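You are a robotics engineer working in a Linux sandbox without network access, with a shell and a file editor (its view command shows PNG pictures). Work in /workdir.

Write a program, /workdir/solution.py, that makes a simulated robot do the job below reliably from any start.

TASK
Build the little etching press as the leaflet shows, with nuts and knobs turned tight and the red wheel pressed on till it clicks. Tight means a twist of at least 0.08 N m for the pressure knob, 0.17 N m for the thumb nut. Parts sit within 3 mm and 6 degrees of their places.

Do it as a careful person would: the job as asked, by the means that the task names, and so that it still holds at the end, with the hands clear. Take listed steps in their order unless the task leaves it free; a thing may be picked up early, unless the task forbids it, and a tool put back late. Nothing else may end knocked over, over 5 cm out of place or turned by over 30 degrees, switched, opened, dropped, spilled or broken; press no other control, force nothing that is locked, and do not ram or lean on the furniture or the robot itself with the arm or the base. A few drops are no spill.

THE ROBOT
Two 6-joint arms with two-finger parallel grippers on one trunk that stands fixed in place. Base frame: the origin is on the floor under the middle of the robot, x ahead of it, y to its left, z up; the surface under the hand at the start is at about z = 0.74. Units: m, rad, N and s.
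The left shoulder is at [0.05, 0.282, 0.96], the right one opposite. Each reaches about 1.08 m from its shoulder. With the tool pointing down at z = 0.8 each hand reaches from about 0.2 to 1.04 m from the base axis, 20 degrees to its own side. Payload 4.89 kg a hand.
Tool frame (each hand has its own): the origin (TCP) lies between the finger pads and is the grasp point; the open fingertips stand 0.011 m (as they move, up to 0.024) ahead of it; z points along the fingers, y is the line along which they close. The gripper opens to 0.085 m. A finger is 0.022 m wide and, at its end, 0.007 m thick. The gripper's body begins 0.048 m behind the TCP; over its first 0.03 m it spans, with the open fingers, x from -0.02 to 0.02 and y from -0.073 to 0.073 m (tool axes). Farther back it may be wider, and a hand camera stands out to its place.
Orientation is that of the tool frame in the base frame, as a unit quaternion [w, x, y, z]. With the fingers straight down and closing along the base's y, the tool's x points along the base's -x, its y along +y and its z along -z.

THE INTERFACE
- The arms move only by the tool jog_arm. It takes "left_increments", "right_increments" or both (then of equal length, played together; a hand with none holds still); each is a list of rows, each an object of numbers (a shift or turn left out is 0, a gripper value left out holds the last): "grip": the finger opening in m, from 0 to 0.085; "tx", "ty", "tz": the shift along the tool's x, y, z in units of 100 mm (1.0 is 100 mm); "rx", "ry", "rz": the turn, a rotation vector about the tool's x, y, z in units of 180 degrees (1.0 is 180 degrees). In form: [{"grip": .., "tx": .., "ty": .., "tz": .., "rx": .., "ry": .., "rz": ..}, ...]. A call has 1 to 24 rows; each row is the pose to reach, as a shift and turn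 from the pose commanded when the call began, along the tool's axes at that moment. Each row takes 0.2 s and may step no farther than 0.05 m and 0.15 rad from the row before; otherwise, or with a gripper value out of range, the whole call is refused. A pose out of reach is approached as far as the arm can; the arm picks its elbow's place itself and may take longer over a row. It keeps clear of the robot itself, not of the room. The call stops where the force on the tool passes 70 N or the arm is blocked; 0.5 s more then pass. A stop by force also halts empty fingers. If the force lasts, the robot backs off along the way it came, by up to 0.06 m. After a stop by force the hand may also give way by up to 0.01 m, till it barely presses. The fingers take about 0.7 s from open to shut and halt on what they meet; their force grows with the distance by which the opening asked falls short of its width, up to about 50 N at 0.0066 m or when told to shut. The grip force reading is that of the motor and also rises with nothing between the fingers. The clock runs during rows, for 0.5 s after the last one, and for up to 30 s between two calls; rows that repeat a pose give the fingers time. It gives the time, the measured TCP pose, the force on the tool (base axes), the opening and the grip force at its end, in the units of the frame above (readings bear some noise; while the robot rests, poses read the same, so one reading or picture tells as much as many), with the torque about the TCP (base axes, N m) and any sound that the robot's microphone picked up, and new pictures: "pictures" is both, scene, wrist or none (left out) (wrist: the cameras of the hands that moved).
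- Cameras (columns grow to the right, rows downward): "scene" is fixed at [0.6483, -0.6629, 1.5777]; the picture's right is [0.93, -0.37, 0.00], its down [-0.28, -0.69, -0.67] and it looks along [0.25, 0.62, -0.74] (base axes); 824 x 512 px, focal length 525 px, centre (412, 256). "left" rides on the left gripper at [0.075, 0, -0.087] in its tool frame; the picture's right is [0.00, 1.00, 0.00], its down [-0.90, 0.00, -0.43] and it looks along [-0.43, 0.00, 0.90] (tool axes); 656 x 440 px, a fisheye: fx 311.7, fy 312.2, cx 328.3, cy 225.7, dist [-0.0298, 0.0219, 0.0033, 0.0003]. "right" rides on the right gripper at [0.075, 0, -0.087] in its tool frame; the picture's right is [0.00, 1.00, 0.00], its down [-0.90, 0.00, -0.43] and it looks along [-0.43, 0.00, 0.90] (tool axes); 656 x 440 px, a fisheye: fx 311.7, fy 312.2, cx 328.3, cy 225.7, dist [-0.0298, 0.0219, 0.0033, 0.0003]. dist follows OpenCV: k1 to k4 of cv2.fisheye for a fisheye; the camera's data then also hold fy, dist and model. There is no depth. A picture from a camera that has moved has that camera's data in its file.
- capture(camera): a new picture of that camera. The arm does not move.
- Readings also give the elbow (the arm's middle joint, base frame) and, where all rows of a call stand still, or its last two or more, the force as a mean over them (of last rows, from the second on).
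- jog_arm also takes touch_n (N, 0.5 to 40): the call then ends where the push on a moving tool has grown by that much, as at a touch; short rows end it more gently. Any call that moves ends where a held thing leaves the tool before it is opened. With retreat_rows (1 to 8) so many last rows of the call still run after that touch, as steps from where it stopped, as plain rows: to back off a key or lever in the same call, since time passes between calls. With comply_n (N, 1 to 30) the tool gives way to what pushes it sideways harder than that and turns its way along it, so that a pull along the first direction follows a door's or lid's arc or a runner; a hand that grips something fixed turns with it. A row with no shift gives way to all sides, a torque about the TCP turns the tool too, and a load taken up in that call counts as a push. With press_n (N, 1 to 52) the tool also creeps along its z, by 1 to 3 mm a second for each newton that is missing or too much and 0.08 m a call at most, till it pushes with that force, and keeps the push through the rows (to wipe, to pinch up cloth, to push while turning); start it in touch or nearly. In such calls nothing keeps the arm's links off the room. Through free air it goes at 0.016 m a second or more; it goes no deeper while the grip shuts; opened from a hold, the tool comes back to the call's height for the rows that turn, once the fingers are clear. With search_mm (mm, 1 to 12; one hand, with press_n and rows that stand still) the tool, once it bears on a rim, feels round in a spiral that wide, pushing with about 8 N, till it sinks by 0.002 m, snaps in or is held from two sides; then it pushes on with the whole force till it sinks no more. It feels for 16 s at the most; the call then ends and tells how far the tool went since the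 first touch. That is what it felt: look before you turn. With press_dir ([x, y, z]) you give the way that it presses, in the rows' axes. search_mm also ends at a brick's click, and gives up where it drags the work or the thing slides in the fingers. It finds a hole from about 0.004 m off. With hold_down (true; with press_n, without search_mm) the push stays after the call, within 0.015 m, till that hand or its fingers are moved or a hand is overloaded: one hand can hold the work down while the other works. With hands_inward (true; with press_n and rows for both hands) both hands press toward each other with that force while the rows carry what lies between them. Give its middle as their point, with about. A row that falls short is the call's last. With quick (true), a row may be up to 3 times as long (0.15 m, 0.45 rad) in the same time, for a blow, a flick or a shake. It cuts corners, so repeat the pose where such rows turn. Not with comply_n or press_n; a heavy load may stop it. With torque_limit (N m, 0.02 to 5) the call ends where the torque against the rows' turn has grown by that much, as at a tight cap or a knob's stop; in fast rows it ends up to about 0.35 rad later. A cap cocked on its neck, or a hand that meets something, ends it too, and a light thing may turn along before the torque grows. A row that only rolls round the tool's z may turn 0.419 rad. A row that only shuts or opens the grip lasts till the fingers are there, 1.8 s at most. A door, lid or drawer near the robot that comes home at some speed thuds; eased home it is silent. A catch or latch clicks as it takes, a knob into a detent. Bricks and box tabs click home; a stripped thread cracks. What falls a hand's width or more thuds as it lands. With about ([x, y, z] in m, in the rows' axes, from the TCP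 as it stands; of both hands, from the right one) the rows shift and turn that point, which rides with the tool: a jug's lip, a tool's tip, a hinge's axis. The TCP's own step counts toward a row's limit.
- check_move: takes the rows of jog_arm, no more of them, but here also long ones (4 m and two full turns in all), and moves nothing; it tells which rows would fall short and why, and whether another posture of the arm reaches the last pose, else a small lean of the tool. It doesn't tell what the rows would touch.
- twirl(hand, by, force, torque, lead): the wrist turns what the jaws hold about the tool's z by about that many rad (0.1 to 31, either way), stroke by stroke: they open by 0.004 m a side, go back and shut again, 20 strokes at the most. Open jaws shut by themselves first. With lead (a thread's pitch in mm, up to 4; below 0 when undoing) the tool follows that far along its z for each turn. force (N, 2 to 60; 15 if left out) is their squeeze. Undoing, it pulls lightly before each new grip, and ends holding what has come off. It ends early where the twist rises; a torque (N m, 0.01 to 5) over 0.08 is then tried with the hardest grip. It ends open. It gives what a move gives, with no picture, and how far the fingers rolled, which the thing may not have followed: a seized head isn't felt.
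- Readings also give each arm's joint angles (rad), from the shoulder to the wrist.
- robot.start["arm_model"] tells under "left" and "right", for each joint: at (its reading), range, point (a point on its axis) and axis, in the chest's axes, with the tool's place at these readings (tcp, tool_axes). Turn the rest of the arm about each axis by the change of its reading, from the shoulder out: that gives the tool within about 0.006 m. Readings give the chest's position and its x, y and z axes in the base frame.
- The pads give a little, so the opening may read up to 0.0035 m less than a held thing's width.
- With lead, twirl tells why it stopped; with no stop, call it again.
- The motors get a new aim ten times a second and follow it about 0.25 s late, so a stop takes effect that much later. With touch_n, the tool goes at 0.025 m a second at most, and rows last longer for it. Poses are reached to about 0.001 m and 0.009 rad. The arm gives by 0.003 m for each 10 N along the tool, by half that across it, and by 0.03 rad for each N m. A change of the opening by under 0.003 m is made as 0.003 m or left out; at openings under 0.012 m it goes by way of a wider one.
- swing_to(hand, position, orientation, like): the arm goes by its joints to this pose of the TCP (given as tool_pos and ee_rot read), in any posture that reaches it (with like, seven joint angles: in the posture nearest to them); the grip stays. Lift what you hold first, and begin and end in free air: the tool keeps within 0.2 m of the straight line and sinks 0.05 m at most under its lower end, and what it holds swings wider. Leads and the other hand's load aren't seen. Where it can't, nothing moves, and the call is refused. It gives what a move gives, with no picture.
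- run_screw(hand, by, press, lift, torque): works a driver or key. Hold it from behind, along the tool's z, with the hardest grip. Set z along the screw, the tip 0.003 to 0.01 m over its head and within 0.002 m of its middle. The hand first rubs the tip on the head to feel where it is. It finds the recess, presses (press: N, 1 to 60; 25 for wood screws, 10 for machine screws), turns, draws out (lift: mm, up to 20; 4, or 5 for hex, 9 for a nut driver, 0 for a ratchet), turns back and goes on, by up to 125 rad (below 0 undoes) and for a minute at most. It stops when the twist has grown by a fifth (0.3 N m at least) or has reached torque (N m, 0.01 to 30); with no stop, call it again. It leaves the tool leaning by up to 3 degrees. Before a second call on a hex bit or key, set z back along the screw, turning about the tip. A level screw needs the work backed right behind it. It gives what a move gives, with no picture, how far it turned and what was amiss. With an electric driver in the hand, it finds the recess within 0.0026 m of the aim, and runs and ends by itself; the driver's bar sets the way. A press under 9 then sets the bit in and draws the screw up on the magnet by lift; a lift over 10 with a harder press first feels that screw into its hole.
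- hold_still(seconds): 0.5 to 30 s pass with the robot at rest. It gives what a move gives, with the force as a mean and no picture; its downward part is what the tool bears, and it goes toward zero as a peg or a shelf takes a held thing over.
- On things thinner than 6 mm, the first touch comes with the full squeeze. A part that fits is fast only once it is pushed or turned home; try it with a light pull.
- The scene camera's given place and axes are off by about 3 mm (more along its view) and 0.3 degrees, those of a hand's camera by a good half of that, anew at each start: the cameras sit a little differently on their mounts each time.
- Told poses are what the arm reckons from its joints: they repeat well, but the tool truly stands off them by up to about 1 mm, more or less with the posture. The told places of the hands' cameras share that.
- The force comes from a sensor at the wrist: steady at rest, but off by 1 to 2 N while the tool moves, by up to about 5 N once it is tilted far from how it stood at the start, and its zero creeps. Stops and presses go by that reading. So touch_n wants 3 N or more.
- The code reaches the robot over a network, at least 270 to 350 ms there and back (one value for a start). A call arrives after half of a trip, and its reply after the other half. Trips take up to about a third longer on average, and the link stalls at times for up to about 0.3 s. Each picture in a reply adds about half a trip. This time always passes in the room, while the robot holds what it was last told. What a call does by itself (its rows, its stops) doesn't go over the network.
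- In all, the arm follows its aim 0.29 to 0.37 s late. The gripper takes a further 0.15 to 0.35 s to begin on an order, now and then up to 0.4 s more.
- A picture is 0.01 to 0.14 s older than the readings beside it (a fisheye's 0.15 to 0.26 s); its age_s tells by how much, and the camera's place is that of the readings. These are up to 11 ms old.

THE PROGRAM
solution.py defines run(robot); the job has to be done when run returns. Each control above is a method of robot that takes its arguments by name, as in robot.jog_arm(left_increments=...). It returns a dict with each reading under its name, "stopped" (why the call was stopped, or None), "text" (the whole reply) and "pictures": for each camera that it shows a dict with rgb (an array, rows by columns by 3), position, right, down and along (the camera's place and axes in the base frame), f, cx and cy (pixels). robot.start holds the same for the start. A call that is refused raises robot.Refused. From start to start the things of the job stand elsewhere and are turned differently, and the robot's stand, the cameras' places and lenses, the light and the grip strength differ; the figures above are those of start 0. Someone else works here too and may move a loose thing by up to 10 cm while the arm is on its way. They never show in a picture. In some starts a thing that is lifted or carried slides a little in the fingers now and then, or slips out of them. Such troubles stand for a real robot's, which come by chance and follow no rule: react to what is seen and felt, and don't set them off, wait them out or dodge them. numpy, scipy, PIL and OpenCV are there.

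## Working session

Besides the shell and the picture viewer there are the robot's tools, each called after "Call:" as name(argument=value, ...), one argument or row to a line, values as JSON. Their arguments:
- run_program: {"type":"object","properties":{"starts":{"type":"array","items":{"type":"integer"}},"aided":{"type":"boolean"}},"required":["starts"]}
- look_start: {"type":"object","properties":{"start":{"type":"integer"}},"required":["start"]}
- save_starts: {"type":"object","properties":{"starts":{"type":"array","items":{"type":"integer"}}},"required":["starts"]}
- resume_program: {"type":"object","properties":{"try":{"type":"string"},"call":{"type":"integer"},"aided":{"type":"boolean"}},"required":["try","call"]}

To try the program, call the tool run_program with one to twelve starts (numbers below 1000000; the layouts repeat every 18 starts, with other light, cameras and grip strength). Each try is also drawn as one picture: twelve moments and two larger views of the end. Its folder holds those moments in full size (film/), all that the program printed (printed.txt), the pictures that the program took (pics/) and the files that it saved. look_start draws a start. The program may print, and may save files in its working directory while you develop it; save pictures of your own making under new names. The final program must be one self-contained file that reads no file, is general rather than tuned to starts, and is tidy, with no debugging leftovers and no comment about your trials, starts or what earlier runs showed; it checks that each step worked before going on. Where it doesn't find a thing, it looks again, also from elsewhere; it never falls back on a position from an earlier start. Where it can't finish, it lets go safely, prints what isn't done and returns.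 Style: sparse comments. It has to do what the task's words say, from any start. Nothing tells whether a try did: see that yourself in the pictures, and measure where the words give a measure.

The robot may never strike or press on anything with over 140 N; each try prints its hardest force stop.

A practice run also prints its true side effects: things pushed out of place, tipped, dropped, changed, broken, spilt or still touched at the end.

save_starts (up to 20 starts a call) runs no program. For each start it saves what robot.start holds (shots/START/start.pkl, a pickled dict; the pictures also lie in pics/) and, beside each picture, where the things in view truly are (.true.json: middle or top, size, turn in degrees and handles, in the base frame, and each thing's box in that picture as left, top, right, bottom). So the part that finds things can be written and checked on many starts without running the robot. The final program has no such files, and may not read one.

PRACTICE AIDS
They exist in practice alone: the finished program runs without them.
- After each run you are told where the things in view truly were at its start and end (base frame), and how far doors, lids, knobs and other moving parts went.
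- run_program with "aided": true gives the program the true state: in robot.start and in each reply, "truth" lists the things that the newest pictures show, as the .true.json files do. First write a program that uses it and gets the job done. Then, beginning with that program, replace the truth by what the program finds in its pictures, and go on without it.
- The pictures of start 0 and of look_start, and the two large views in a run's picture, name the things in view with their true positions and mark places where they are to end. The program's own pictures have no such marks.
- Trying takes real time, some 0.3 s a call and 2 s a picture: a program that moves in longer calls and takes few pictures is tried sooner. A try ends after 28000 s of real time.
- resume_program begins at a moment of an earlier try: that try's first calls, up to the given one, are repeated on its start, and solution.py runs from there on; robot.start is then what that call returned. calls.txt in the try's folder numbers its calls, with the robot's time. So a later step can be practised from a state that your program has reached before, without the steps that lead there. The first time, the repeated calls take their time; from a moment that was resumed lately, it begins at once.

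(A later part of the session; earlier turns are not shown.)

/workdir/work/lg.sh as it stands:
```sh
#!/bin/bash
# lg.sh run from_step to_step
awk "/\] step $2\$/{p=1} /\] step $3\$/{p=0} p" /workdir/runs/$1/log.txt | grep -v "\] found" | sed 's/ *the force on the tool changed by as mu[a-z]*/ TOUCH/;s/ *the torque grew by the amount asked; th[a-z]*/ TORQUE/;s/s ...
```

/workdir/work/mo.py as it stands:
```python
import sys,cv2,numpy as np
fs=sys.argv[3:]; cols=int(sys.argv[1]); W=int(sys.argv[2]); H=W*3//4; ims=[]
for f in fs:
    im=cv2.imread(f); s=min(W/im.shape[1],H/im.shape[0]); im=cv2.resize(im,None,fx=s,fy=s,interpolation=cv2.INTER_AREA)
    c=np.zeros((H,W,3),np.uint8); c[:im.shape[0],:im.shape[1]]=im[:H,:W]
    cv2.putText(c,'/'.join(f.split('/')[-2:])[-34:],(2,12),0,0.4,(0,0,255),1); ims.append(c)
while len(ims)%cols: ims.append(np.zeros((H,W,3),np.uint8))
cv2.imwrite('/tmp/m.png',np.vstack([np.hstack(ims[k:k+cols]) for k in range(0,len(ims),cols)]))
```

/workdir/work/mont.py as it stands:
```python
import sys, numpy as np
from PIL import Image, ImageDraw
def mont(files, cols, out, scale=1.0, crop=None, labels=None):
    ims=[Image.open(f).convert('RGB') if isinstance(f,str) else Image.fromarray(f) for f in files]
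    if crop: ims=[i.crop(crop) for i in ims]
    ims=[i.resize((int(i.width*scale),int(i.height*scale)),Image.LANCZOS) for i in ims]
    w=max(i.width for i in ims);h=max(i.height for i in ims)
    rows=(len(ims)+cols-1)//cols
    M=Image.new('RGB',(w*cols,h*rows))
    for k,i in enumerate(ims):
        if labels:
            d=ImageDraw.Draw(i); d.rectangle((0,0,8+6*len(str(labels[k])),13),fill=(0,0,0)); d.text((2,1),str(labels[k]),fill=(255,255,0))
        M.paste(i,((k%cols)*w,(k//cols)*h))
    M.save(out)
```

```bash
cd /workdir/work; ./lg.sh 029_start51 4 7
```

```text
[95 336s] step 4
[95 336s] plan grey felt 3.31 left [8, 8] [ 0.   72.59 23.42] [68, 66]
[96 341s] hover grey felt 0.65 [-0.4  -0.01  0.  ] 0.08
[99 348s] closed 51.80 52.00 [-0.14 -0.09  0.47] [0.3 0.2 1.9]
[101 355s] held 0.69 0.69 [-0.53 -0.01  0.28] [-0.01 -0.04 -0.23]
[101 355s] press 0.53 [-0.06  0.44  0.59] [-0.09 -0.01 -0.12] [-0.03 -0.07  0.  ]
[103 360s] lowered None [ 0.66  0.27 -1.36] [-1.   0.9  4.1] [-0.06 -0.08  0.03]
[106 364s] press 0.56 [-0.21  0.16  0.03] [-0.   -0.01  0.04] [-0.04  0.01  0.  ]
[106 364s] inspect 0.73 [0.95 1.36 0.  ] 0.25
[106 364s] step 5
[106 364s] plan cream felt 3.15 right [8, 8] [ 0.   72.59 23.42] [68, 66]
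[109 381s] hover cream felt 0.69 [-0.05  0.56  0.  ] 0.13
[112 388s] closed 51.80 52.00 [-0.28  0.21  0.12] [-0.6 -0.3 -0.2]
[114 395s] held 0.72 0.72 [-0.57 -0.08  0.69] [ 0.02 -0.31  0.04]
[114 395s] press 0.44 [ 0.53 -0.42  0.44] [ 0.09 -0.02  0.26] [-0.12  0.08  0.  ]
[116 401s] lowered None [ 0.72  0.64 -1.78] [-0.8 -0.6  3.2] [0.2  0.04 0.03]
[119 405s] press 0.52 [0.16 0.22 1.45] [-0.17 -0.06  0.04] [ 0.11 -0.01  0.  ]
[119 405s] inspect 0.70 [ 1.08 -1.93  0.  ] 0.01
[122 413s] closed 0.00 52.00 [-0.92  0.03  3.29] [-4.4 -1.7  6.7]
cream felt: the fingers did not take it as they should
[122 413s] trouble
[142 472s] stock 13 13 []
[142 472s] step 5
[142 472s] plan cream felt 3.92 right [8, 8] [  0.   -72.76  24.6 ] [68, 66]
[143 481s] hover cream felt 0.69 [ 0.29 -0.54  0.  ] 0.49
[146 489s] closed 0.00 52.00 [ 0.38 -0.54  3.04] [-0.7 -0.9  5.6]
cream felt: the fingers did not take it as they should
[146 489s] trouble
[168 554s] stock 13 13 []
[168 554s] step 5
[168 554s] plan cream felt 3.89 right [8, 8] [ 0.   72.59 23.42] [68, 66]
[169 564s] hover cream felt 0.77 [0.16 0.6  0.  ] 0.22
[172 571s] closed 51.80 52.00 [ 0.33 -0.31  0.79] [-0.6 -0.6  0.2]
[174 575s] held 0.80 0.80 [-0.94 -0.05  0.91] [ 0.06 -0.18 -0.11]
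[174 575s] press 0.52 [-0.05  0.3   0.5 ] [-0.01 -0.01  0.41] [0.21 0.   0.  ]
[176 581s] lowered None [ 0.13 -0.01 -1.15] [-1.4 -0.8  4.9] [ 0.05 -0.06  0.01]
[179 585s] press 0.42 [0.03 0.23 0.6 ] [ 0.05 -0.06  0.29] [0.19 0.11 0.  ]
[179 585s] inspect 0.78 [0.13 0.14 0.  ] 0.60
[179 585s] step 6
[179 585s] plan top roller 1.01 right [8, 8] [-2.58  0.   18.39] [48, 39]
[180 590s] hover top roller 0.48 [ 0.04 -0.11  0.  ] 0.22
[183 596s] closed 31.70 32.00 [-0.01  0.36 -0.09] [-1.9 -0.4  0.7]
[185 603s] held 0.51 0.51 [-0.8   0.01  0.9 ] [ 0.01 -0.77  0.05]
[185 603s] press 0.52 [ 0.22  0.02 -0.05] [-0.02  0.01  0.  ] [0.23 0.23 0.  ]
[187 608s] lowered None [-0.16  0.09 -1.45] [-1.4 -0.7  4.1] [ 0.06 -0.14  0.01]
[190 612s] press 0.49 [ 0.02  0.1  -0.06] [ 0.07 -0.1  -0.05] [0.31 0.22 0.  ]
[190 612s] inspect 0.52 [ 0.    0.   -1.33] 0.00
```

```bash
cd /workdir/work; ./lg.sh 029_start47 17 99; echo ------; ./lg.sh 029_start50 17 99
```

```text
[514 1622s] step 17
[514 1622s] plan red wheel 2.89 right [30, 30] [-9.9   0.    5.15] [70, 61]
[516 1633s] hover red wheel 0.66 [ 1.48 -0.63  0.  ] 0.51
[519 1640s] closed 53.50 54.00 [-0.27  0.44 -0.14] [-0.2  0.5  1. ]
[521 1650s] held 0.62 0.62 [ 0.47  0.02 -1.36] [ 0.01 -1.37  0.02]
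[521 1650s] press 0.55 [-0.23  0.18 -0.78] [-0.03  0.01  0.01] [ 0.77 -0.31  0.  ]
[523 1654s] lowered TOUCH [-12.41   0.61  -1.43] [-0.5 -0.2 -0.1] [-0.01 -0.05  0.01]
[524 1655s] lowered TOUCH [-11.91   0.71  -1.13] [-0.7 -0.3  0. ] [ 0.   -0.06  0.04]
[525 1674s] searched [0.99 0.91 1.47] [-8.9 -1.6 -1.5] None
[526 1676s] lowered None [1.09 1.01 1.37] [-16.   -1.6  -1.2] [-0.02 -0.05 -0.04]
[527 1677s] pushed 14 [0.  0.1 0. ] [-14.   -2.5  -1.4] None
[528 1679s] pushed 20 [0.2 0.1 0.2] [-20.1  -2.7  -1.8] None
[529 1681s] pushed 26 [ 0.3  0.2 -0.1] [-25.   -3.6  -0.8] None
[530 1683s] pushed 31 [1.7 0.  0. ] [-27.5  -3.2  -1.8] None
[531 1685s] pushed 36 [ 2.5  0.4 -0.2] [-34.5  -4.9  -0.4] None
[534 1697s] held down [ 0.02  0.22 -0.43] [-5.9  2.1 30.2]
[535 1699s] pushed 41 [ 3.7  0.7 -0.3] [-37.8  -6.9   3. ] None
[536 1701s] pushed 46 [ 4.1  0.8 -0.2] [-44.6  -7.4   3.8] None
[537 1702s] pushed 52 [ 4.7  0.8 -0.3] [-49.3  -8.7   4.1] None
red wheel: it does not click
[539 1710s] trouble
[540 1719s] held 0.74 0.74 [ 2.39 -0.1  -0.74] [-0.07 -0.56 -0.12]
[542 1724s] lowered None [0.41 0.71 0.29] [-0.3  2.1  7.5] [-0.12  0.04  0.01]
[564 1786s] stock 1 1 []
[564 1786s] step 17
[564 1786s] plan red wheel 2.97 right [30, 30] [-9.9   0.    5.15] [70, 61]
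[565 1791s] hover red wheel 0.66 [ 1.35 -0.26  0.  ] 1.81
[568 1798s] closed 52.90 54.00 [-0.35 -0.08  0.19] [ 0.  -0.4  1.1]
[570 1810s] held 0.67 0.67 [ 0.17 -0.   -0.91] [-0.01 -0.96 -0.01]
[570 1810s] press lost 0.17 0.50 [12.36  0.55  0.  ]
[572 1818s] lowered TOUCH [-0.48  0.28 -0.06] [-3.   0.2  0. ] [-0.05 -0.11  0.  ]
[573 1820s] pushed 14 [0.4 0.1 0.5] [-12.8  -0.2   0.3] None
[574 1822s] pushed 20 [0.5 0.4 0.5] [-18.2  -0.1  -0.1] None
[575 1824s] pushed 26 [0.7 0.4 0.3] [-25.6  -0.4   0.7] None
[576 1826s] pushed 31 [1.4 0.4 0.4] [-29.6  -0.9   1. ] None
[577 1827s] pushed 36 [2.3 0.2 0.4] [-34.8  -2.    1.7] snap
[580 1831s] press 0.35 [ 1.09  0.13 -0.14] [ 0.11 -0.01 -0.16] [13.04  0.98  0.  ]
[580 1831s] inspect 0.47 [1.31 0.   0.  ] 0.00
The press is built.
cpu 207 time 1840.3
------
[468 1422s] step 17
[468 1422s] plan red wheel 2.90 right [30, 30] [-9.9   0.    5.15] [70, 61]
[470 1436s] hover red wheel 0.75 [0.65 0.41 0.  ] 0.09
[473 1442s] closed 53.50 54.00 [-0.57 -0.22 -0.43] [0.6 2.2 0. ]
[475 1452s] held 0.71 0.71 [ 0.41  0.01 -0.99] [ 0.02 -0.85  0.03]
[475 1452s] press 0.51 [-0.04 -0.64 -0.3 ] [ 0.03 -0.   -0.1 ] [-0.54  0.6   0.  ]
[477 1456s] lowered TOUCH [-0.46  0.79  0.31] [-2.2  2.   0.4] [-0.31 -0.06 -0.23]
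[478 1458s] pushed 14 [0.2 0.3 0.1] [-15.    1.6   1. ] None
[479 1460s] pushed 20 [ 0.2  0.4 -0.1] [-19.2   0.3   1.6] None
[480 1462s] pushed 26 [ 0.4  0.6 -0.1] [-25.2  -0.6   2.2] None
[481 1463s] pushed 31 [ 2.5  0.9 -0.1] [-27.6   0.3   2.3] None
[482 1465s] pushed 36 [ 3.3  0.9 -0.1] [-35.4  -1.4   3.4] None
[485 1476s] held down [-0.05  0.07  0.46] [-7.4  2.4 30.1]
[486 1478s] pushed 41 [4.4 1.1 0.1] [-38.9  -7.4   3.6] None
[487 1480s] pushed 46 [4.7 1.2 0.2] [-45.6 -10.7   4.7] None
[488 1482s] pushed 52 [5.1 1.2 0. ] [-51.  -10.4   5.6] None
red wheel: it does not click
[490 1489s] trouble
[491 1497s] held 0.78 0.78 [ 2.18 -0.12 -0.49] [-0.06 -0.3  -0.09]
[493 1502s] lowered None [0.06 0.14 0.09] [-2.1  2.2  7.2] [-0.3   0.05 -0.21]
[515 1563s] stock 1 1 []
[515 1563s] step 17
[515 1563s] plan red wheel 2.99 right [31, 30] [-9.9   0.    5.15] [70, 61]
[516 1567s] hover red wheel 0.75 [ 0.85 -0.05  0.  ] 0.26
[519 1573s] closed 53.20 54.00 [0.15 0.32 0.51] [-0.2  2.9  0.6]
[521 1585s] held 0.74 0.74 [-0.09 -0.02 -0.28] [-0.   -0.17 -0.01]
[521 1585s] press lost 0.27 0.58 [10.47  1.21  0.  ]
[523 1592s] lowered TOUCH [-0.79  0.52  0.06] [-2.4  1.5  0. ] [-0.18 -0.09 -0.14]
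[524 1594s] pushed 14 [0.4 0.  0.2] [-13.4   2.3   0.4] None
[525 1595s] pushed 20 [0.9 0.5 0.1] [-19.3   1.6   0.3] None
[526 1597s] pushed 26 [1.2 1.2 0.2] [-25.4   0.6   1. ] None
[527 1599s] pushed 31 [2.1 0.8 0.6] [-31.1  -1.7   1.3] snap
[530 1603s] press 0.46 [ 1.04 -0.29 -0.26] [-0.04 -0.01  0.05] [9.91 1.86 0.  ]
[530 1603s] inspect 0.44 [1.34 0.   0.  ] 0.00
The press is built.
cpu 155 time 1611.9
```

```bash
cd /workdir/runs/029_start50; sed -n 472,495p calls.txt | cut -c1-260; ls | grep -E "^(o|st)_(4[6-9]|5)"; ls film; tail -30 printed.txt | cut -c1-300
```

```text
472 1439.6 s jog_arm
473 1441.9 s jog_arm
474 1443.4 s jog_arm
475 1452.1 s jog_arm
476 1454.1 s jog_arm
477 1456.3 s jog_arm
478 1458.0 s jog_arm
479 1459.8 s jog_arm
480 1461.5 s jog_arm
481 1463.2 s jog_arm
482 1464.9 s jog_arm
483 1470.6 s jog_arm
484 1474.2 s jog_arm
485 1476.4 s jog_arm
486 1478.1 s jog_arm
487 1479.8 s jog_arm
488 1481.5 s jog_arm
489 1484.3 s jog_arm
490 1489.1 s jog_arm
491 1497.4 s jog_arm
492 1499.0 s jog_arm
493 1501.7 s jog_arm
494 1503.6 s jog_arm
495 1505.2 s jog_arm
o_468_065_inspect.jpg
o_470_066_hover.jpg
o_475_067_held.jpg
o_491_068_held.jpg
o_516_069_hover.jpg
o_521_070_held.jpg
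o_530_071_inspect.jpg
st_468_step_17.pkl
st_490_trouble.pkl
st_515_step_17.pkl
00_0s.png
01_37s.png
02_107s.png
03_189s.png
04_273s.png
05_381s.png
06_533s.png
07_733s.png
08_950s.png
09_1173s.png
10_1382s.png
11_1612s.png
[490] red wheel: it does not click
[532] The press is built.
[532] cpu 155 time 1611.9
```

View /workdir/runs/029_start50/film.png

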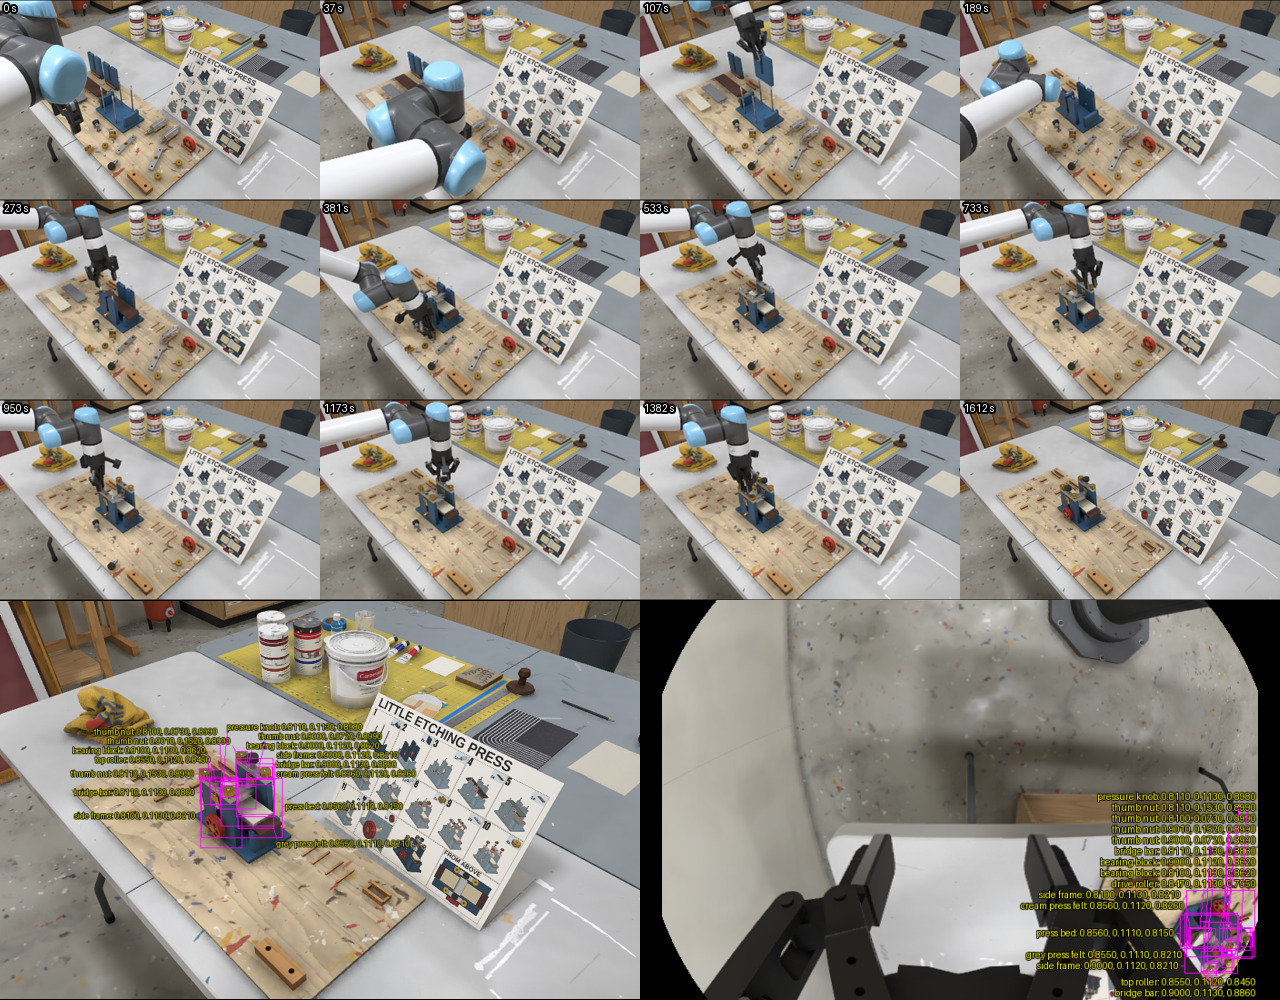

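```bash
cd /workdir/runs; for d in 020_* 024_* 029_*; do echo "== $d"; awk '/\] step 17$/{p=1} p' $d/log.txt | grep -E "lowered|searched|pushed|held down|inspect" | sed 's/ *the force on the tool changed by as mu[a-z]*/ TOUCH/' | awk '{$1="";$2=""; print}' | sed 's/\[ */[/g; s/  */ /g' | tr '\n' ';' | cut -c1-900; echo; done
```

```text
== 020_start0
 lowered TOUCH [-12.57 0.44 -0.79] [-1.6 -1.1 -0.6] [0.16 -0.2 0.13]; lowered TOUCH [-0.37 0.04 0.71] [-3.1 -1.6 1.9] [0.2 -0.14 0.14]; pushed 14 [0.4 0. -0.1] [-12.9 -2.1 3.3]; pushed 20 [0.4 0.3 0.1] [-19.5 -3.5 4.1]; pushed 26 [0.6 0.4 0.1] [-25.1 -3.4 4.4]; pushed 31 [2.2 0.6 0.5] [-28.8 -5.1 5.8] snap; inspect 0.41 [-0.57 0. 0. ] 0.00;

== 020_start21
 lowered TOUCH [-0.61 1.29 -0.06] [-0.9 0. -1.2] [-0.08 0.03 -0.12]; pushed 14 [0.5 0.5 0. ] [-14.8 -1.5 0.4]; pushed 20 [0.7 0.6 0.1] [-19. -1.2 0.5]; pushed 26 [1.7 0.4 0.5] [-26.1 -3. 1.9] snap; inspect 0.14 [-1.42 0. 0. ] 0.00; inspect 0.48 [-4.06 0. 0. ] 0.00;

== 024_start36

== 024_start37
 lowered TOUCH [-0.58 0.28 0.18] [-3.1 -0.2 -0.8] [-0.01 -0.26 0. ]; pushed 14 [0.3 0.2 0.1] [-14.5 -1.3 0.3] None; pushed 20 [0.5 0.2 0. ] [-19. -2.4 1.1] None; pushed 26 [1. 0.5 0.1] [-24.4 -1.8 1.5] None; pushed 31 [3.2 0. 0.3] [-28.6 -4.4 2.1] snap; inspect 0.41 [0.81 0. 0. ] 0.00;

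== 024_start38
 lowered TOUCH [-12.22 1.09 -0.05] [-1. 1.7 0.5] [-0.17 0.07 -0.12]; lowered TOUCH [0.18 0.39 0.35] [-0.9 0.7 1.1] [-0.07 0.11 -0.07]; pushed 14 [0.3 0.3 0.1] [-14.1 -2.3 2.8] None; pushed 20 [0.4 0.4 0.1] [-21. -4.8 5.1] None; pushed 26 [1.5 -0.1 0.5] [-25.1 -4.6 5.7] snap; inspect 0.45 [2.29 0. 0. ] 0.00;

== 024_start39
 lowered TOUCH [0.35 0.1 0.64] [-2.2 1.4 -1.8] [-0.21 -0.31 -0.14]; pushed 14 [0.3 0.7 -0.1] [-13.9 -1.3 -1.1] None; pushed 20 [0.5 0.7 0. ] [-19.4 -1.7 -0.8] None; pushed 26 [0.7 0.7 0. ] [-25.2 -2.7 -0.1] None; pushed 31 [1.6 0.9 0. ] [-28.8 -5.2 1.2] None; pushed 36 [4.6 0.6 -0.5] [-33.2 -5.8 0.4] None; held down [0.17 -0.54 -0.57] [-7.4 1.2 29.8]; pushed 41 [5.6 1.2 -0.4] [-40. -9.1 2.7] snap; inspect 0.41 [2.58 0. 0. ] 0.00;

== 024_start40
 lowered TOUCH [-0.57 0.14 0.67] [-3.4 -1. 0.5] [0.15 -0.1 0.03]; pushed 14 [0.5 0.4 0. ] [-13.2 -2.1 1. ] None; pushed 20 [1.1 1. 0. ] [-19.5 -2.7 1.7] None; pushed 26 [1.9 0.8 0.5] [-24.3 -4.2 2.7] snap; inspect 0.43 [1.17 0. 0. ] 0.00;

== 024_start41
 lowered TOUCH [-12.1 0.36 0.11] [-0.6 1. -0.5] [-0.1 -0.07 -0.08]; lowered TOUCH [-0.2 0.26 0.61] [-1.8 1.2 0.7] [-0.19 -0.07 -0.16]; pushed 14 [0.2 0. -0.1] [-11. 0.4 2.9] None; pushed 20 [0.5 0.3 -0.1] [-21.6 -1.6 4.2] None; pushed 26 [1.7 0.2 0.4] [-21.2 -1.3 4.7] snap; inspect 0.36 [2.86 0. 0. ] 0.00;

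== 024_start42
 lowered TOUCH [-1.08 -0.29 0.46] [1.5 -0.2 1.3] [0.09 0.39 0.02]; pushed 14 [0.2 1. 0.3] [-16. -2.3 2. ] None; pushed 20 [0.4 1.6 0.3] [-19.4 -2.5 2. ] None; pushed 26 [0.7 1.7 0.3] [-25.1 -3.3 2.6] None; pushed 31 [3.5 1.4 0.3] [-28.5 -4.4 5.4] snap; inspect 0.28 [3.42 0. 0. ] 0.00;

== 024_start43
 lowered TOUCH [-0.14 0.35 0.48] [-1.3 -0.3 0.5] [-0.06 -0.02 0.02]; pushed 14 [0.3 0.1 0. ] [-12. -0.9 1. ] None; pushed 20 [0.8 0.5 -0.1] [-20.2 -1.6 1.9] None; pushed 26 [1.8 0.4 0.4] [-24.4 -4.3 4.3] snap; inspect 0.44 [2.59 0. 0. ] 0.00;

== 024_start44
 lowered TOUCH [0.11 -0.25 0.87] [-6.3 -0.5 -0.4] [0.05 -0.64 0.03]; pushed 14 [0.1 0.3 0. ] [-12.3 -1.7 1.2] None; pushed 20 [0.2 0.4 0. ] [-19.4 -2.8 1.8] None; pushed 26 [0.4 0.5 0. ] [-24.7 -3.1 2.6] None; pushed 31 [0.7 0.8 0.1] [-31.1 -4.1 3.2] None; pushed 36 [1.7 0.8 0.5] [-37.6 -7.7 4.5] snap; inspect 0.40 [3. 0. 0.] 0.00;

== 024_start45

== 029_start1007
 lowered None [1.05 0.4 0.71] [-10.9 -0.9 2.5] [0.18 -0.01 0.15]; pushed 14 [0.2 0.2 -0.1] [-15.4 -1. 2.9] None; pushed 20 [0.5 0.5 -0.1] [-19. -2.3 3.9] None; pushed 26 [1.7 0.4 0.3] [-21.8 -3. 5.2] snap; inspect 0.62 [0.49 0. 0. ] 0.00;

== 029_start1036
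 lowered TOUCH [0.24 0.37 0.36] [-0.9 0.3 0.4] [-0.14 0.05 -0.01]; pushed 14 [0.3 0.1 -0.1] [-12.5 -0.3 2.8] None; pushed 20 [1.4 0.3 0.5] [-19.2 -1.7 3.6] snap; inspect 0.58 [1.4 0. 0. ] 0.00;

== 029_start1048
 lowered TOUCH [-11.91 -0.03 -0.82] [-1.2 1.2 0.4] [-0.11 -0.11 -0.14]; lowered None [0.29 0.07 0.48] [-10.3 1.4 3.3] [-0.14 -0.09 -0.15]; pushed 14 [0.1 0.2 0. ] [-11.1 1.4 3.3] None; pushed 20 [0.5 0.2 0. ] [-19.4 0.7 4.1] None; pushed 26 [1.5 0.2 0.4] [-24.8 -1.3 4.6] snap; inspect 0.46 [2.56 0. 0. ] 0.00;

== 029_start1052
 lowered TOUCH [-11.68 0.72 -1.52] [-1.5 0.5 0.9] [-0.14 -0.03 -0.03]; lowered None [0.92 0.32 0.88] [-11. -0.6 3.3] [-0.14 0.04 -0.08]; pushed 14 [0.1 0.3 0. ] [-14.3 -1.2 4. ] None; pushed 20 [1.2 0.2 0.2] [-17.7 -1.7 4.4] snap; inspect 0.43 [2.74 0. 0. ] 0.00;

== 029_start1056
 lowered TOUCH [-12.05 0.83 -1.45] [1. -1. -0.6] [0.16 0.14 0.06]; lowered TOUCH [-0.35 0.53 0.95] [-4.4 -1.7 0.7] [0.19 0.25 0.1 ]; pushed 14 [1.7 0. 0.4] [-12.4 -3.9 3. ] None; pushed 20 [3.3 0.3 -0.3] [-19.5 -3.8 3. ] snap; inspect 0.44 [2.84 0. 0. ] 0.00;

== 029_start1075
 lowered TOUCH [-11.69 0.22 -0.06] [-1.2 1.3 0.1] [-0.2 -0.1 -0.11]; lowered None [0.61 0.52 1.04] [-9.8 0.4 4.5] [-0.2 0.1 -0.1]; pushed 14 [0.2 0.3 0. ] [-12.6 -0.3 5. ] None; pushed 20 [0.5 0.6 0. ] [-19.8 0.1 5.7] None; pushed 26 [1. 0.5 0.3] [-25.2 -2.3 7.3] snap; inspect 0.30 [2.84 0. 0. ] 0.00;

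== 029_start47
 lowered TOUCH [-12.41 0.61 -1.43] [-0.5 -0.2 -0.1] [-0.01 -0.05 0.01]; lowered TOUCH [-11.91 0.71 -1.13] [-0.7 -0.3 0. ] [0. -0.06 0.04]; searched [0.99 0.91 1.47] [-8.9 -1.6 -1.5] None; lowered None [1.09 1.01 1.37] [-16. -1.6 -1.2] [-0.02 -0.05 -0.04]; pushed 14 [0. 0.1 0. ] [-14. -2.5 -1.4] None; pushed 20 [0.2 0.1 0.2] [-20.1 -2.7 -1.8] None; pushed 26 [0.3 0.2 -0.1] [-25. -3.6 -0.8] None; pushed 31 [1.7 0. 0. ] [-27.5 -3.2 -1.8] None; pushed 36 [2.5 0.4 -0.2] [-34.5 -4.9 -0.4] None; held down [0.02 0.22 -0.43] [-5.9 2.1 30.2]; pushed 41 [3.7 0.7 -0.3] [-37.8 -6.9 3. ] None; pushed 46 [4.1 0.8 -0.2] [-44.6 -7.4 3.8] None; pushed 52 [4.7 0.8 -0.3] [-49.3 -8.7 4.1] None; lowered None [0.41 0.71 0.29] [-0.3 2.1 7.5] [-0.12 0.04 0.01]; lowered TOUCH [-0.48 0.28 -0.06] [-3. 0.2 0. ] [-0.05 -0.11 0. ]; pushed 14 [0.4 0.1 0.5] [-12.8 -0.2 0.3] None; pushed 20 [0.5 0.4 0.5] [-18.2 -0.1 -0.1

== 029_start50
 lowered TOUCH [-0.46 0.79 0.31] [-2.2 2. 0.4] [-0.31 -0.06 -0.23]; pushed 14 [0.2 0.3 0.1] [-15. 1.6 1. ] None; pushed 20 [0.2 0.4 -0.1] [-19.2 0.3 1.6] None; pushed 26 [0.4 0.6 -0.1] [-25.2 -0.6 2.2] None; pushed 31 [2.5 0.9 -0.1] [-27.6 0.3 2.3] None; pushed 36 [3.3 0.9 -0.1] [-35.4 -1.4 3.4] None; held down [-0.05 0.07 0.46] [-7.4 2.4 30.1]; pushed 41 [4.4 1.1 0.1] [-38.9 -7.4 3.6] None; pushed 46 [4.7 1.2 0.2] [-45.6 -10.7 4.7] None; pushed 52 [5.1 1.2 0. ] [-51. -10.4 5.6] None; lowered None [0.06 0.14 0.09] [-2.1 2.2 7.2] [-0.3 0.05 -0.21]; lowered TOUCH [-0.79 0.52 0.06] [-2.4 1.5 0. ] [-0.18 -0.09 -0.14]; pushed 14 [0.4 0. 0.2] [-13.4 2.3 0.4] None; pushed 20 [0.9 0.5 0.1] [-19.3 1.6 0.3] None; pushed 26 [1.2 1.2 0.2] [-25.4 0.6 1. ] None; pushed 31 [2.1 0.8 0.6] [-31.1 -1.7 1.3] snap; inspect 0.44 [1.34 0. 0. ] 0.00;

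== 029_start51
 lowered TOUCH [0.12 0.07 0.56] [-3.4 -0.5 2.5] [0.08 -0.12 0.06]; pushed 14 [0.5 0.2 0. ] [-13.7 -1.5 4.1] None; pushed 20 [1.6 0.5 0.6] [-16.9 -1.5 4.8] snap; inspect 0.47 [3.39 0. 0. ] 0.00;

== 029_start52
 lowered TOUCH [0.14 0.59 0.81] [-1.4 -1.7 0.8] [0.17 0.09 0.14]; pushed 14 [0.4 0.2 -0.1] [-15.4 -3.2 3.9] None; pushed 20 [1.7 -0.1 0.4] [-15.7 -2.7 3.8] snap; inspect 0.52 [0.44 0. 0. ] 0.00;
```

```bash
cd /workdir/runs/029_start50; python3 ../../work/mo.py 3 520 o_475_067_held.jpg o_491_068_held.jpg o_530_071_inspect.jpg; ls pics | tail -30 | tr '\n' ' '; cat ../../work/dev.py | head -60
```

```text
560_left.json 560_left.png 561_left.json 561_left.png 562_left.json 562_left.png 565_right.json 565_right.png 566_right.json 566_right.png 567_right.json 567_right.png 568_right.json 568_right.png 569_right.json 569_right.png 570_right.json 570_right.png 571_right.json 571_right.png 572_right.json 572_right.png 573_right.json 573_right.png 574_right.json 574_right.png 579_right.json 579_right.png 588_right.json 588_right.png import sys, json, glob, os, pickle, time
sys.path.insert(0,'/workdir/work')
from PIL import Image
from mont import mont
def _src(skip=()):
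    return ''.join(open(f).read() for f in sorted(glob.glob('/workdir/src/[a-y]_*.py')))
open('/workdir/work/_all.py','w').write(_src())
from _all import *
import _all
np.set_printoptions(precision=2,suppress=True,linewidth=170)
def pic(p):
    p=p.replace('.png','')
    d=json.load(open(p+'.json')); d['rgb']=np.array(Image.open(p+'.png').convert('RGB')); return d
def lv(p): return View(pic(p))
def qpose(p,q): return pose(p,Rotation.from_quat(np.roll(q,-1)).as_matrix())
def overlay(view, shapes, zoom=3, pad=12, others=None, gamma=0.8, step=1.5e-3, size=None, centre=None):
    pts=[view.project(s.outline(view,others,step)[0]) for s in shapes]
    allp=np.vstack(pts)
    if not len(allp): allp=np.array([[0,0],[655,439.]])
    lo=np.maximum(allp.min(0)-pad,0).astype(int); hi=np.minimum(allp.max(0)+pad,view.rgb.shape[1::-1]).astype(int)
    if size: zoom=min(size[0]/(hi-lo)[0],size[1]/(hi-lo)[1])
    im=(255*(view.rgb[lo[1]:hi[1],lo[0]:hi[0]]/255)**gamma).astype(np.uint8)
    im=cv2.resize(im,None,fx=zoom,fy=zoom,interpolation=cv2.INTER_CUBIC)
    for k,p in enumerate(pts):
        for u in (p-lo+0.5)*zoom-0.5: cv2.circle(im,(int(u[0]*16),int(u[1]*16)),14,[(0,255,0),(255,0,255),(0,255,255),(255,0,0)][k%4],-1,cv2.LINE_AA,4)
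    return im

def ray(v,uv):
    uv=np.asarray(uv,float); q=(uv-v.centre)/v.focal
    r=np.linalg.norm(q,axis=-1,keepdims=True)+1e-12; t=r.copy()
    if v.lens is None: t=np.arctan(r)
    else:
        for _ in range(8): t=r/v.bend(t)
    return np.concatenate([q/r*np.sin(t),np.cos(t)],-1)@v.T[:3,:3].T
def on_plane(v,uv,k,val):
    d=ray(v,uv); return v.eye+d*((val-v.eye[k])/d[...,k])[...,None]
_K={}
def cal(run,hand,start):
    key=(run,hand)
    if key not in _K:
        s=pickle.load(open(f'/workdir/shots/{start}/start.pkl','rb'))
        H=qpose(s[hand+'_tool_pos'],s[hand+'_ee_rot'])
        v=View(s['pictures'][hand]).moved(inverse(H))
        C,sup=mount_error([v])
        _K[key]=(v.T,inverse(C)@v.T)
        print('cal',hand,C[:3,3]*1000,sup)
    return _K[key]
def cv(run,n,hand,start=0):
    told,true=cal(run,hand,start)
    v=lv(f'/workdir/runs/{run}/pics/{n:03d}_{hand}')
    H=v.T@inverse(told); v.T=H@true; v.H=H
    return v
def grid(v,o,ex,ey,x0,x1,y0,y1,res,step=5,gain=1.3):
    o=np.asarray(o,float)*MM
    a,b=np.meshgrid(np.arange(x0,x1,res),np.arange(y1,y0,-res))
    m=v.project(o+(a[...,None]*np.asarray(ex)+b[...,None]*np.asarray(ey))*MM).astype(np.float32)
    im=np.clip(cv2.remap(v.rgb,m[...,0],m[...,1],cv2.INTER_CUBIC),0,255)
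    im=(255*(im/255.)**(1/gain)).astype(np.uint8); ov=im.copy()
    for x in np.arange(np.ceil(x0/step)*step,x1,step):
        u=int(round((x-x0)/res)); cv2.line(ov,(u,0),(u,im.shape[0]),(0,255,255),1)
```

View /tmp/m.png

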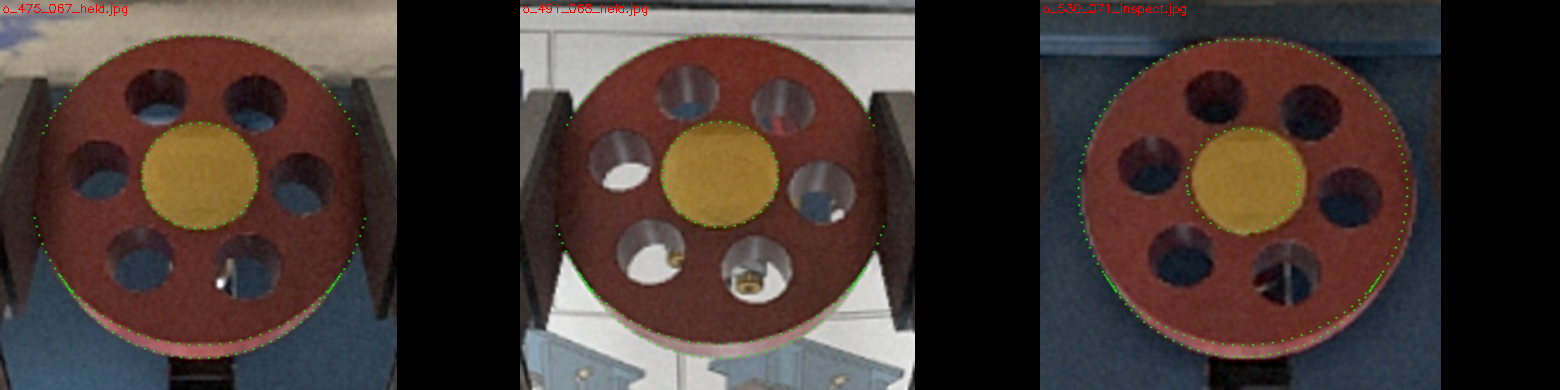

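```bash
cd /workdir/runs/029_start51; ls o_1[0-9]*; python3 ../../work/mo.py 3 520 o_119* o_143* o_169* o_174* o_179* o_185*
```

```text
o_101_014_held.jpg
o_106_015_inspect.jpg
o_109_016_hover.jpg
o_114_017_held.jpg
o_119_018_inspect.jpg
o_143_019_hover.jpg
o_169_020_hover.jpg
o_174_021_held.jpg
o_179_022_inspect.jpg
o_180_023_hover.jpg
o_185_024_held.jpg
o_190_025_inspect.jpg
o_193_026_hover.jpg
o_199_027_held.jpg
```

View /tmp/m.png

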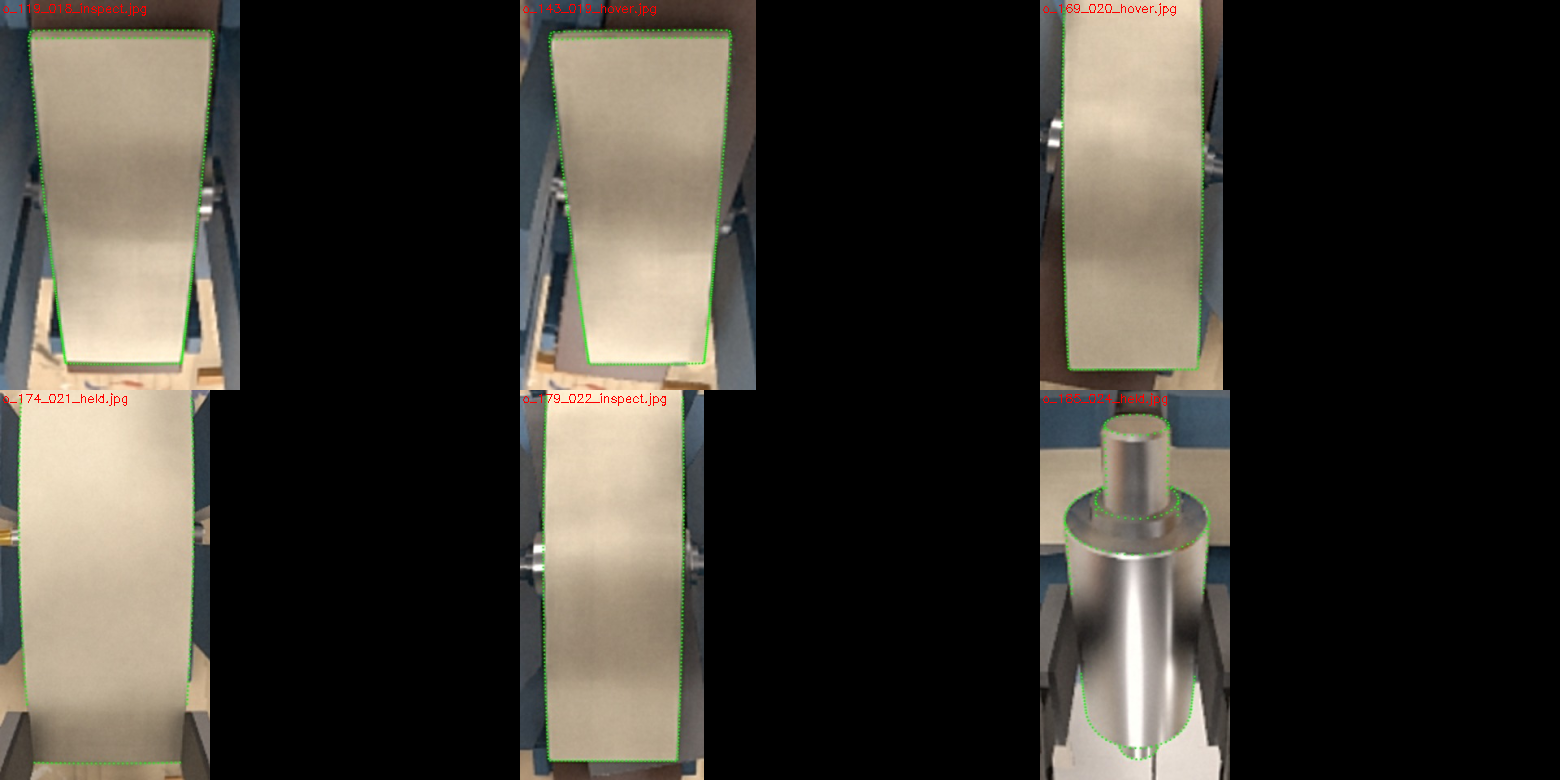

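```bash
cd /workdir/runs; for d in 024_* 029_*; do echo -n "$d: "; awk '/\] step 3$/{p=1} /\] step 6$/{p=0} p' $d/log.txt | sed 's/\[ */[/g; s/  */ /g' | awk '/ plan /{printf "\n   %s %s:", $4, $7} / press /&&!/plan|hover/{pz=$7} / inspect /{printf " (%s %s pz%s)", $5,$6,pz}'; echo; done | tr -d '[]' | paste -sd' ' | sed 's/ 02/\n02/g; s/   */ /g'
```

```text
024_start36: 
024_start37: press left: (0.83 -0.06 pz1.16) grey left: (1.22 1.87 pz1.14) (0.02 0.13 pz1.06) cream right: (-0.06 -0.3 pz0.06)
024_start38: press left: press left: (0.04 -0.03 pz0.3) grey left: (-0.72 0.02 pz0.) cream left: (-0.1 0.35 pz-1.25)
024_start39: press left: (-0.11 -1.15 pz-0.09) grey left: (0.84 0.15 pz0.14) cream left: (-0.14 0.1 pz-0.02)
024_start40: press left: (-0.24 -0.35 pz-0.76) grey left: (0.67 0.64 pz-0.63) cream left: (0.48 -0.17 pz-0.31)
024_start41: press left: (0.05 0.99 pz-0.74) grey left: (0.78 -0.08 pz-2.) cream right: (0.53 -0.61 pz0.35)
024_start42: press left: (0.32 -0.18 pz-0.2) grey left: (-0.21 -0.06 pz0.5) cream left: (0.93 0.03 pz0.48)
024_start43: press left: (0.47 -1.98 pz1.16) (0.19 -0.87 pz1.33) grey left: (0.18 0.77 pz0.36) cream left: (0.25 -0.24 pz0.73)
024_start44: press left: (0.77 -0.76 pz0.06) grey left: (-0.92 -0.12 pz-0.44) cream left: (-0.55 -0.2 pz0.11)
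024_start45: press left: (1.06 -0.57 pz-0.26) grey left: (0.18 -0.15 pz-0.58) cream left: (0.15 1.04 pz-0.91)
029_start1007: press left: (-0.28 0.06 pz0.25) grey left: (-0.03 0.52 pz-0.69) cream right: (-0.64 -0.4 pz-1.12)
029_start1036: press left: (0.17 0.49 pz0.61) grey left: (-0.84 0.29 pz-0.49) cream right: (0.15 -1.31 pz-0.94)
029_start1048: press left: (0.91 -0.81 pz-0.36) grey left: (-0.48 1.11 pz-0.09) cream left: (1.32 -0.2 pz-0.29)
029_start1052: press left: (-0.17 -0.69 pz-0.16) grey left: (-0.44 -0.02 pz0.09) cream left: (0.53 0.31 pz0.)
029_start1056: press left: (0.74 0.87 pz0.08) grey left: (0.3 0.13 pz-0.95) cream right: (0.64 -0.75 pz-0.11)
029_start1075: press left: (0.44 -1.29 pz0.68) grey left: (-0.78 0.14 pz0.67) cream left: (0.4 -0.49 pz0.8)
029_start47: press left: (0.45 1.97 pz-0.27) (0.71 0.02 pz-0.5) grey left: (0.18 -0.29 pz-1.23) cream right: (0.33 -0.39 pz-0.28)
029_start50: press left: (0.61 -1.35 pz0.21) grey left: (-0.66 -0.44 pz0.28) cream left: (0.77 -0.28 pz0.5)
029_start51: press left: (0.53 0.44 pz0.52) grey left: (0.95 1.36 pz0.03) cream right: (1.08 -1.93 pz1.45) cream right: cream right: (0.13 0.14 pz0.6)
029_start52: press left: (0.28 0.52 pz-0.31) grey left: (-0.04 0.27 pz-0.91) cream right: (-0.33 -0.75 pz-0.96)
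```

```bash
cd /workdir/work; ./lg.sh 029_start1036 0 2; echo ...; grep -B6 -A12 "did not take" ../runs/029_start1075/log.txt | grep -v "\] found" | cut -c1-150; echo ...; grep -B5 -A10 "met something" ../runs/029_start47/log.txt | grep -v "\] found" | cut -c1-150; echo ...;  ./lg.sh 029_start1056 9 11
```

```text
[20 52s] step 0
[20 52s] plan side frame 4.57 left [38, 38] [  0.    18.6  114.65] [30, 21]
[22 93s] hover side frame 0.76 [0.05 0.44 0.  ] 0.07
[25 99s] closed 13.90 14.00 [-0.01 -0.04 -0.19] [-1.2 -0.5  0.2]
[27 104s] held 0.66 0.66 [-0.09 -0.05 -0.58] [-0.28  0.37  0.04]
[27 104s] press 0.67 [ 0.36 -0.69  0.17] [-0.06 -0.03  0.09] [0. 0. 0.]
[29 109s] lowered TOUCH [ -0.13   0.02 129.82] [-1.9  0.  -1.7] [ 0.06 -0.26  0.15]
[30 110s] lowered TOUCH [ -0.53   0.22 129.82] [-1.4  0.  -1.9] [ 0.02 -0.21  0.09]
[31 120s] searched [ 0.07  1.62 49.32] [-1.5  0.2 -3.5] None
[32 123s] lowered None [0.47 1.62 0.32] [-3.7 -1.5  4.6] [ 0.12 -0.22  0.15]
[35 128s] press 0.60 [1.21 0.3  0.5 ] [ 0.02  0.01 -0.03] [ 0.18 -0.4   0.  ]
[35 128s] inspect 0.46 [ 0.   0.  -0.8] 0.00
[35 128s] step 1
[35 128s] plan side frame 2.86 left [8, 8] [  0.    21.23 113.54] [30, 21]
[37 136s] hover side frame 0.72 [-0.17  0.02  0.  ] 0.18
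[40 141s] closed 13.90 14.00 [ 0.18 -0.02  0.1 ] [-0.6 -0.3  0.9]
side frame: the left arm was the held thing left the tool
[41 143s] trouble
[61 198s] stock 17 17 ['side frame', 'top roller']
[61 198s] step 1
[61 198s] plan side frame 3.02 left [8, 8] [  0.   -21.23 113.54] [30, 21]
[63 227s] hover side frame 0.77 [0.09 0.71 0.  ] 0.33
[66 232s] closed 13.90 14.00 [-0.26 -0.35  0.  ] [ 0.  -0.8  1.1]
side frame: the left arm was the held thing left the tool
[68 236s] trouble
[88 291s] stock 17 17 ['side frame']
[88 291s] step 1
[88 291s] plan side frame 2.17 left [15, 15] [  0.    23.43 113.67] [30, 21]
[90 320s] hover side frame 0.70 [-0.1   0.98  0.  ] 0.07
[93 325s] closed 13.90 14.00 [-0.34  0.2   0.1 ] [ 0.  -0.5  0.9]
[95 331s] held 0.65 0.65 [0.49 0.21 0.31] [ 0.07  0.27 -0.08]
[95 331s] press 0.52 [0.46 0.17 0.73] [-0.06 -0.01  0.03] [ 0.66 -0.26  0.  ]
[97 335s] lowered TOUCH [  0.34   0.   128.96] [-0.1  0.4 -2.1] [-0.15  0.04  0.02]
[98 337s] lowered TOUCH [  0.24   0.2  128.96] [-0.5  0.  -1.3] [-0.14 -0.07  0.03]
[99 347s] searched [-1.56  0.   48.36] [-0.1 -0.2 -3.3] None
[100 350s] lowered None [-0.66  0.1  -0.34] [0.1 1.1 3.7] [-0.13  0.14 -0.01]
[103 355s] press 0.53 [0.2  0.15 0.95] [-0.05  0.03  0.06] [ 0.87 -0.27  0.  ]
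[103 355s] inspect 0.47 [ 0.    0.   -0.43] 0.00
...
[221 664s] press 0.61 [-0.22  0.19  1.44] [-0.1  -0.15 -0.03] [ 0.26 -0.48  0.  ]
[221 664s] inspect 0.48 [ 0.    0.   -0.86] 0.00
[221 664s] step 12
[221 664s] plan thumb nut 2.52 left [8, 8] [ 0.   -2.87 28.93] [40, 31]
[223 674s] hover thumb nut 0.53 [0.93 0.43 0.  ] 0.00
[226 680s] closed 0.00 24.40 [-0.21  0.8  -0.34] [-0.4  0.4 -0.5]
thumb nut: the fingers did not take it as they should
[226 680s] trouble
[247 740s] stock 6 6 ['thumb nut']
[247 740s] step 12
[247 740s] plan thumb nut 2.89 left [8, 8] [ 0.   -3.08 30.42] [40, 31]
[250 774s] hover thumb nut 0.56 [-0.23 -0.67  0.  ] 0.00
[253 779s] closed 24.90 24.40 [-0.13 -0.08 -0.23] [-0.1  0.8  0.4]
[255 785s] held 0.79 0.79 [-0.82 -0.02  0.37] [-0.    0.05  0.  ]
[255 785s] press 0.63 [-0.39  0.72  0.89] [-0.12 -0.02  0.01] [ 0.31 -0.5   0.  ]
[257 789s] lowered the force on the tool changed by as much [-0.42 -0.39  9.36] [0.5 0.9 1.2] [-0.11  0.14 -0.05]
[258 790s] lowered the force on the tool changed by as much [-0.52 -0.29  9.36] [0.5 0.9 1.3] [-0.1   0.1  -0.05]
[259 794s] searched [ 1.38 -0.39 -1.14] [0.4 1.7 1.2] stopped in row 2 (left hand): it sank and bears again, or is held from two sides; the commanded 
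...
[449 1389s] inspect 0.53 [ 0.    0.   -0.75] 0.00
[449 1389s] step 16
[449 1389s] plan pressure knob 6.33 right [29, 75] [  0.   -21.25  44.69] [31, 34]
[450 1404s] hover pressure knob 0.25 [0.16 0.38 0.  ] 0.44
[450 1404s] rests 0.26
pressure knob: the fingers met something on their way to it
[453 1411s] trouble
[473 1470s] stock 2 2 ['pressure knob']
[473 1470s] step 16
[473 1470s] plan pressure knob 6.62 right [29, 75] [ 0.   21.25 44.69] [31, 34]
[474 1500s] hover pressure knob 0.25 [ 0.25 -0.18  0.  ] 0.10
[474 1500s] rests 0.24
[477 1506s] closed 25.20 26.60 [ 1.12 -0.49  4.35] [ 0.8 -2.5  8.8]
[479 1516s] held 0.31 0.31 [0.62 0.47 1.04] [-0.11  0.13  0.17]
[479 1516s] press 0.48 [0.25 0.15 0.84] [-0.03  0.18  0.02] [ 0.77 -0.4   0.  ]
...
[131 380s] step 9
[131 380s] plan bridge bar 2.37 right [22, 22] [ 0.   47.64 24.92] [34, 25]
[134 395s] hover bridge bar 0.70 [0.08 0.43 0.  ] 0.03
[137 400s] closed 18.00 18.00 [-0.39  0.02 -0.74] [ 0.  -0.4  0.6]
bridge bar: the right arm was the held thing left the tool
[138 401s] trouble
[158 456s] stock 9 9 ['bridge bar']
[158 456s] step 9
[158 456s] plan bridge bar 2.51 right [22, 22] [  0.   -42.08  27.17] [34, 25]
[159 482s] hover bridge bar 0.72 [0.3  0.27 0.  ] 0.02
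[162 487s] closed 18.00 18.00 [-0.44  0.34  0.03] [ 0.2 -0.1  0.1]
bridge bar: the right arm was the held thing left the tool
[164 492s] trouble
[184 547s] stock 9 9 ['bridge bar']
[184 547s] step 9
[184 547s] plan bridge bar 2.71 right [31, 22] [ 0.   15.08 27.31] [34, 25]
[185 575s] hover bridge bar 0.72 [ 0.31 -0.85  0.  ] 0.42
[188 580s] closed 18.00 18.00 [ 0.49 -0.27  0.24] [ 0.1 -0.3  0.7]
[191 593s] held 0.63 0.63 [-0.25  0.01  0.36] [ 0.13 -0.32  0.29]
[191 593s] press 0.46 [-0.16  0.52  0.22] [-0.03 -0.09 -0.04] [ 0.84 -0.6   0.  ]
[193 597s] lowered TOUCH [-0.28  0.03  9.46] [-0.9  0.3  0.7] [ 0.08 -0.11 -0.03]
[194 599s] lowered TOUCH [-0.18  0.03  9.46] [-1.2  0.7  0.6] [-0.03 -0.08 -0.03]
[195 604s] searched [-0.08  1.03 -0.54] [-1.1 -0.2  0.5] it sank and bears again, or is held from two sides
[196 605s] lowered None [ 0.02  1.03 -0.54] [-1.5 -0.5  5.6] [-0.3  -0.04 -0.06]
[199 609s] press 0.49 [ 0.38 -0.14  0.64] [-0.1  -0.19 -0.21] [ 0.88 -0.41  0.  ]
[199 609s] inspect 0.56 [0.  0.  0.2] 0.00
[199 609s] step 10
[199 609s] plan bridge bar 1.11 right [0, 0] [ 0.    0.   28.91] [34, 25]
[201 617s] hover bridge bar 0.73 [ 0.28 -0.71  0.  ] 0.14
[204 622s] closed 18.00 18.00 [-0.11  0.09 -0.48] [-0.3  0.1  0.2]
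[207 632s] held 0.67 0.67 [-0.   -0.05 -0.05] [-0.02  0.06 -0.13]
[207 632s] press 0.56 [ 0.29  0.34 -1.54] [-0.03 -0.06  0.29] [ 1.2  -0.48  0.  ]
[209 637s] lowered TOUCH [-0.2  -0.13  1.78] [-0.4  0.1  1.1] [-0.03 -0.03  0.03]
[212 640s] press 0.52 [ 0.87  0.66 -2.  ] [-0.09 -0.08  0.19] [ 1.38 -0.29  0.  ]
[212 640s] inspect 0.34 [0.  0.  1.3] 0.00
```

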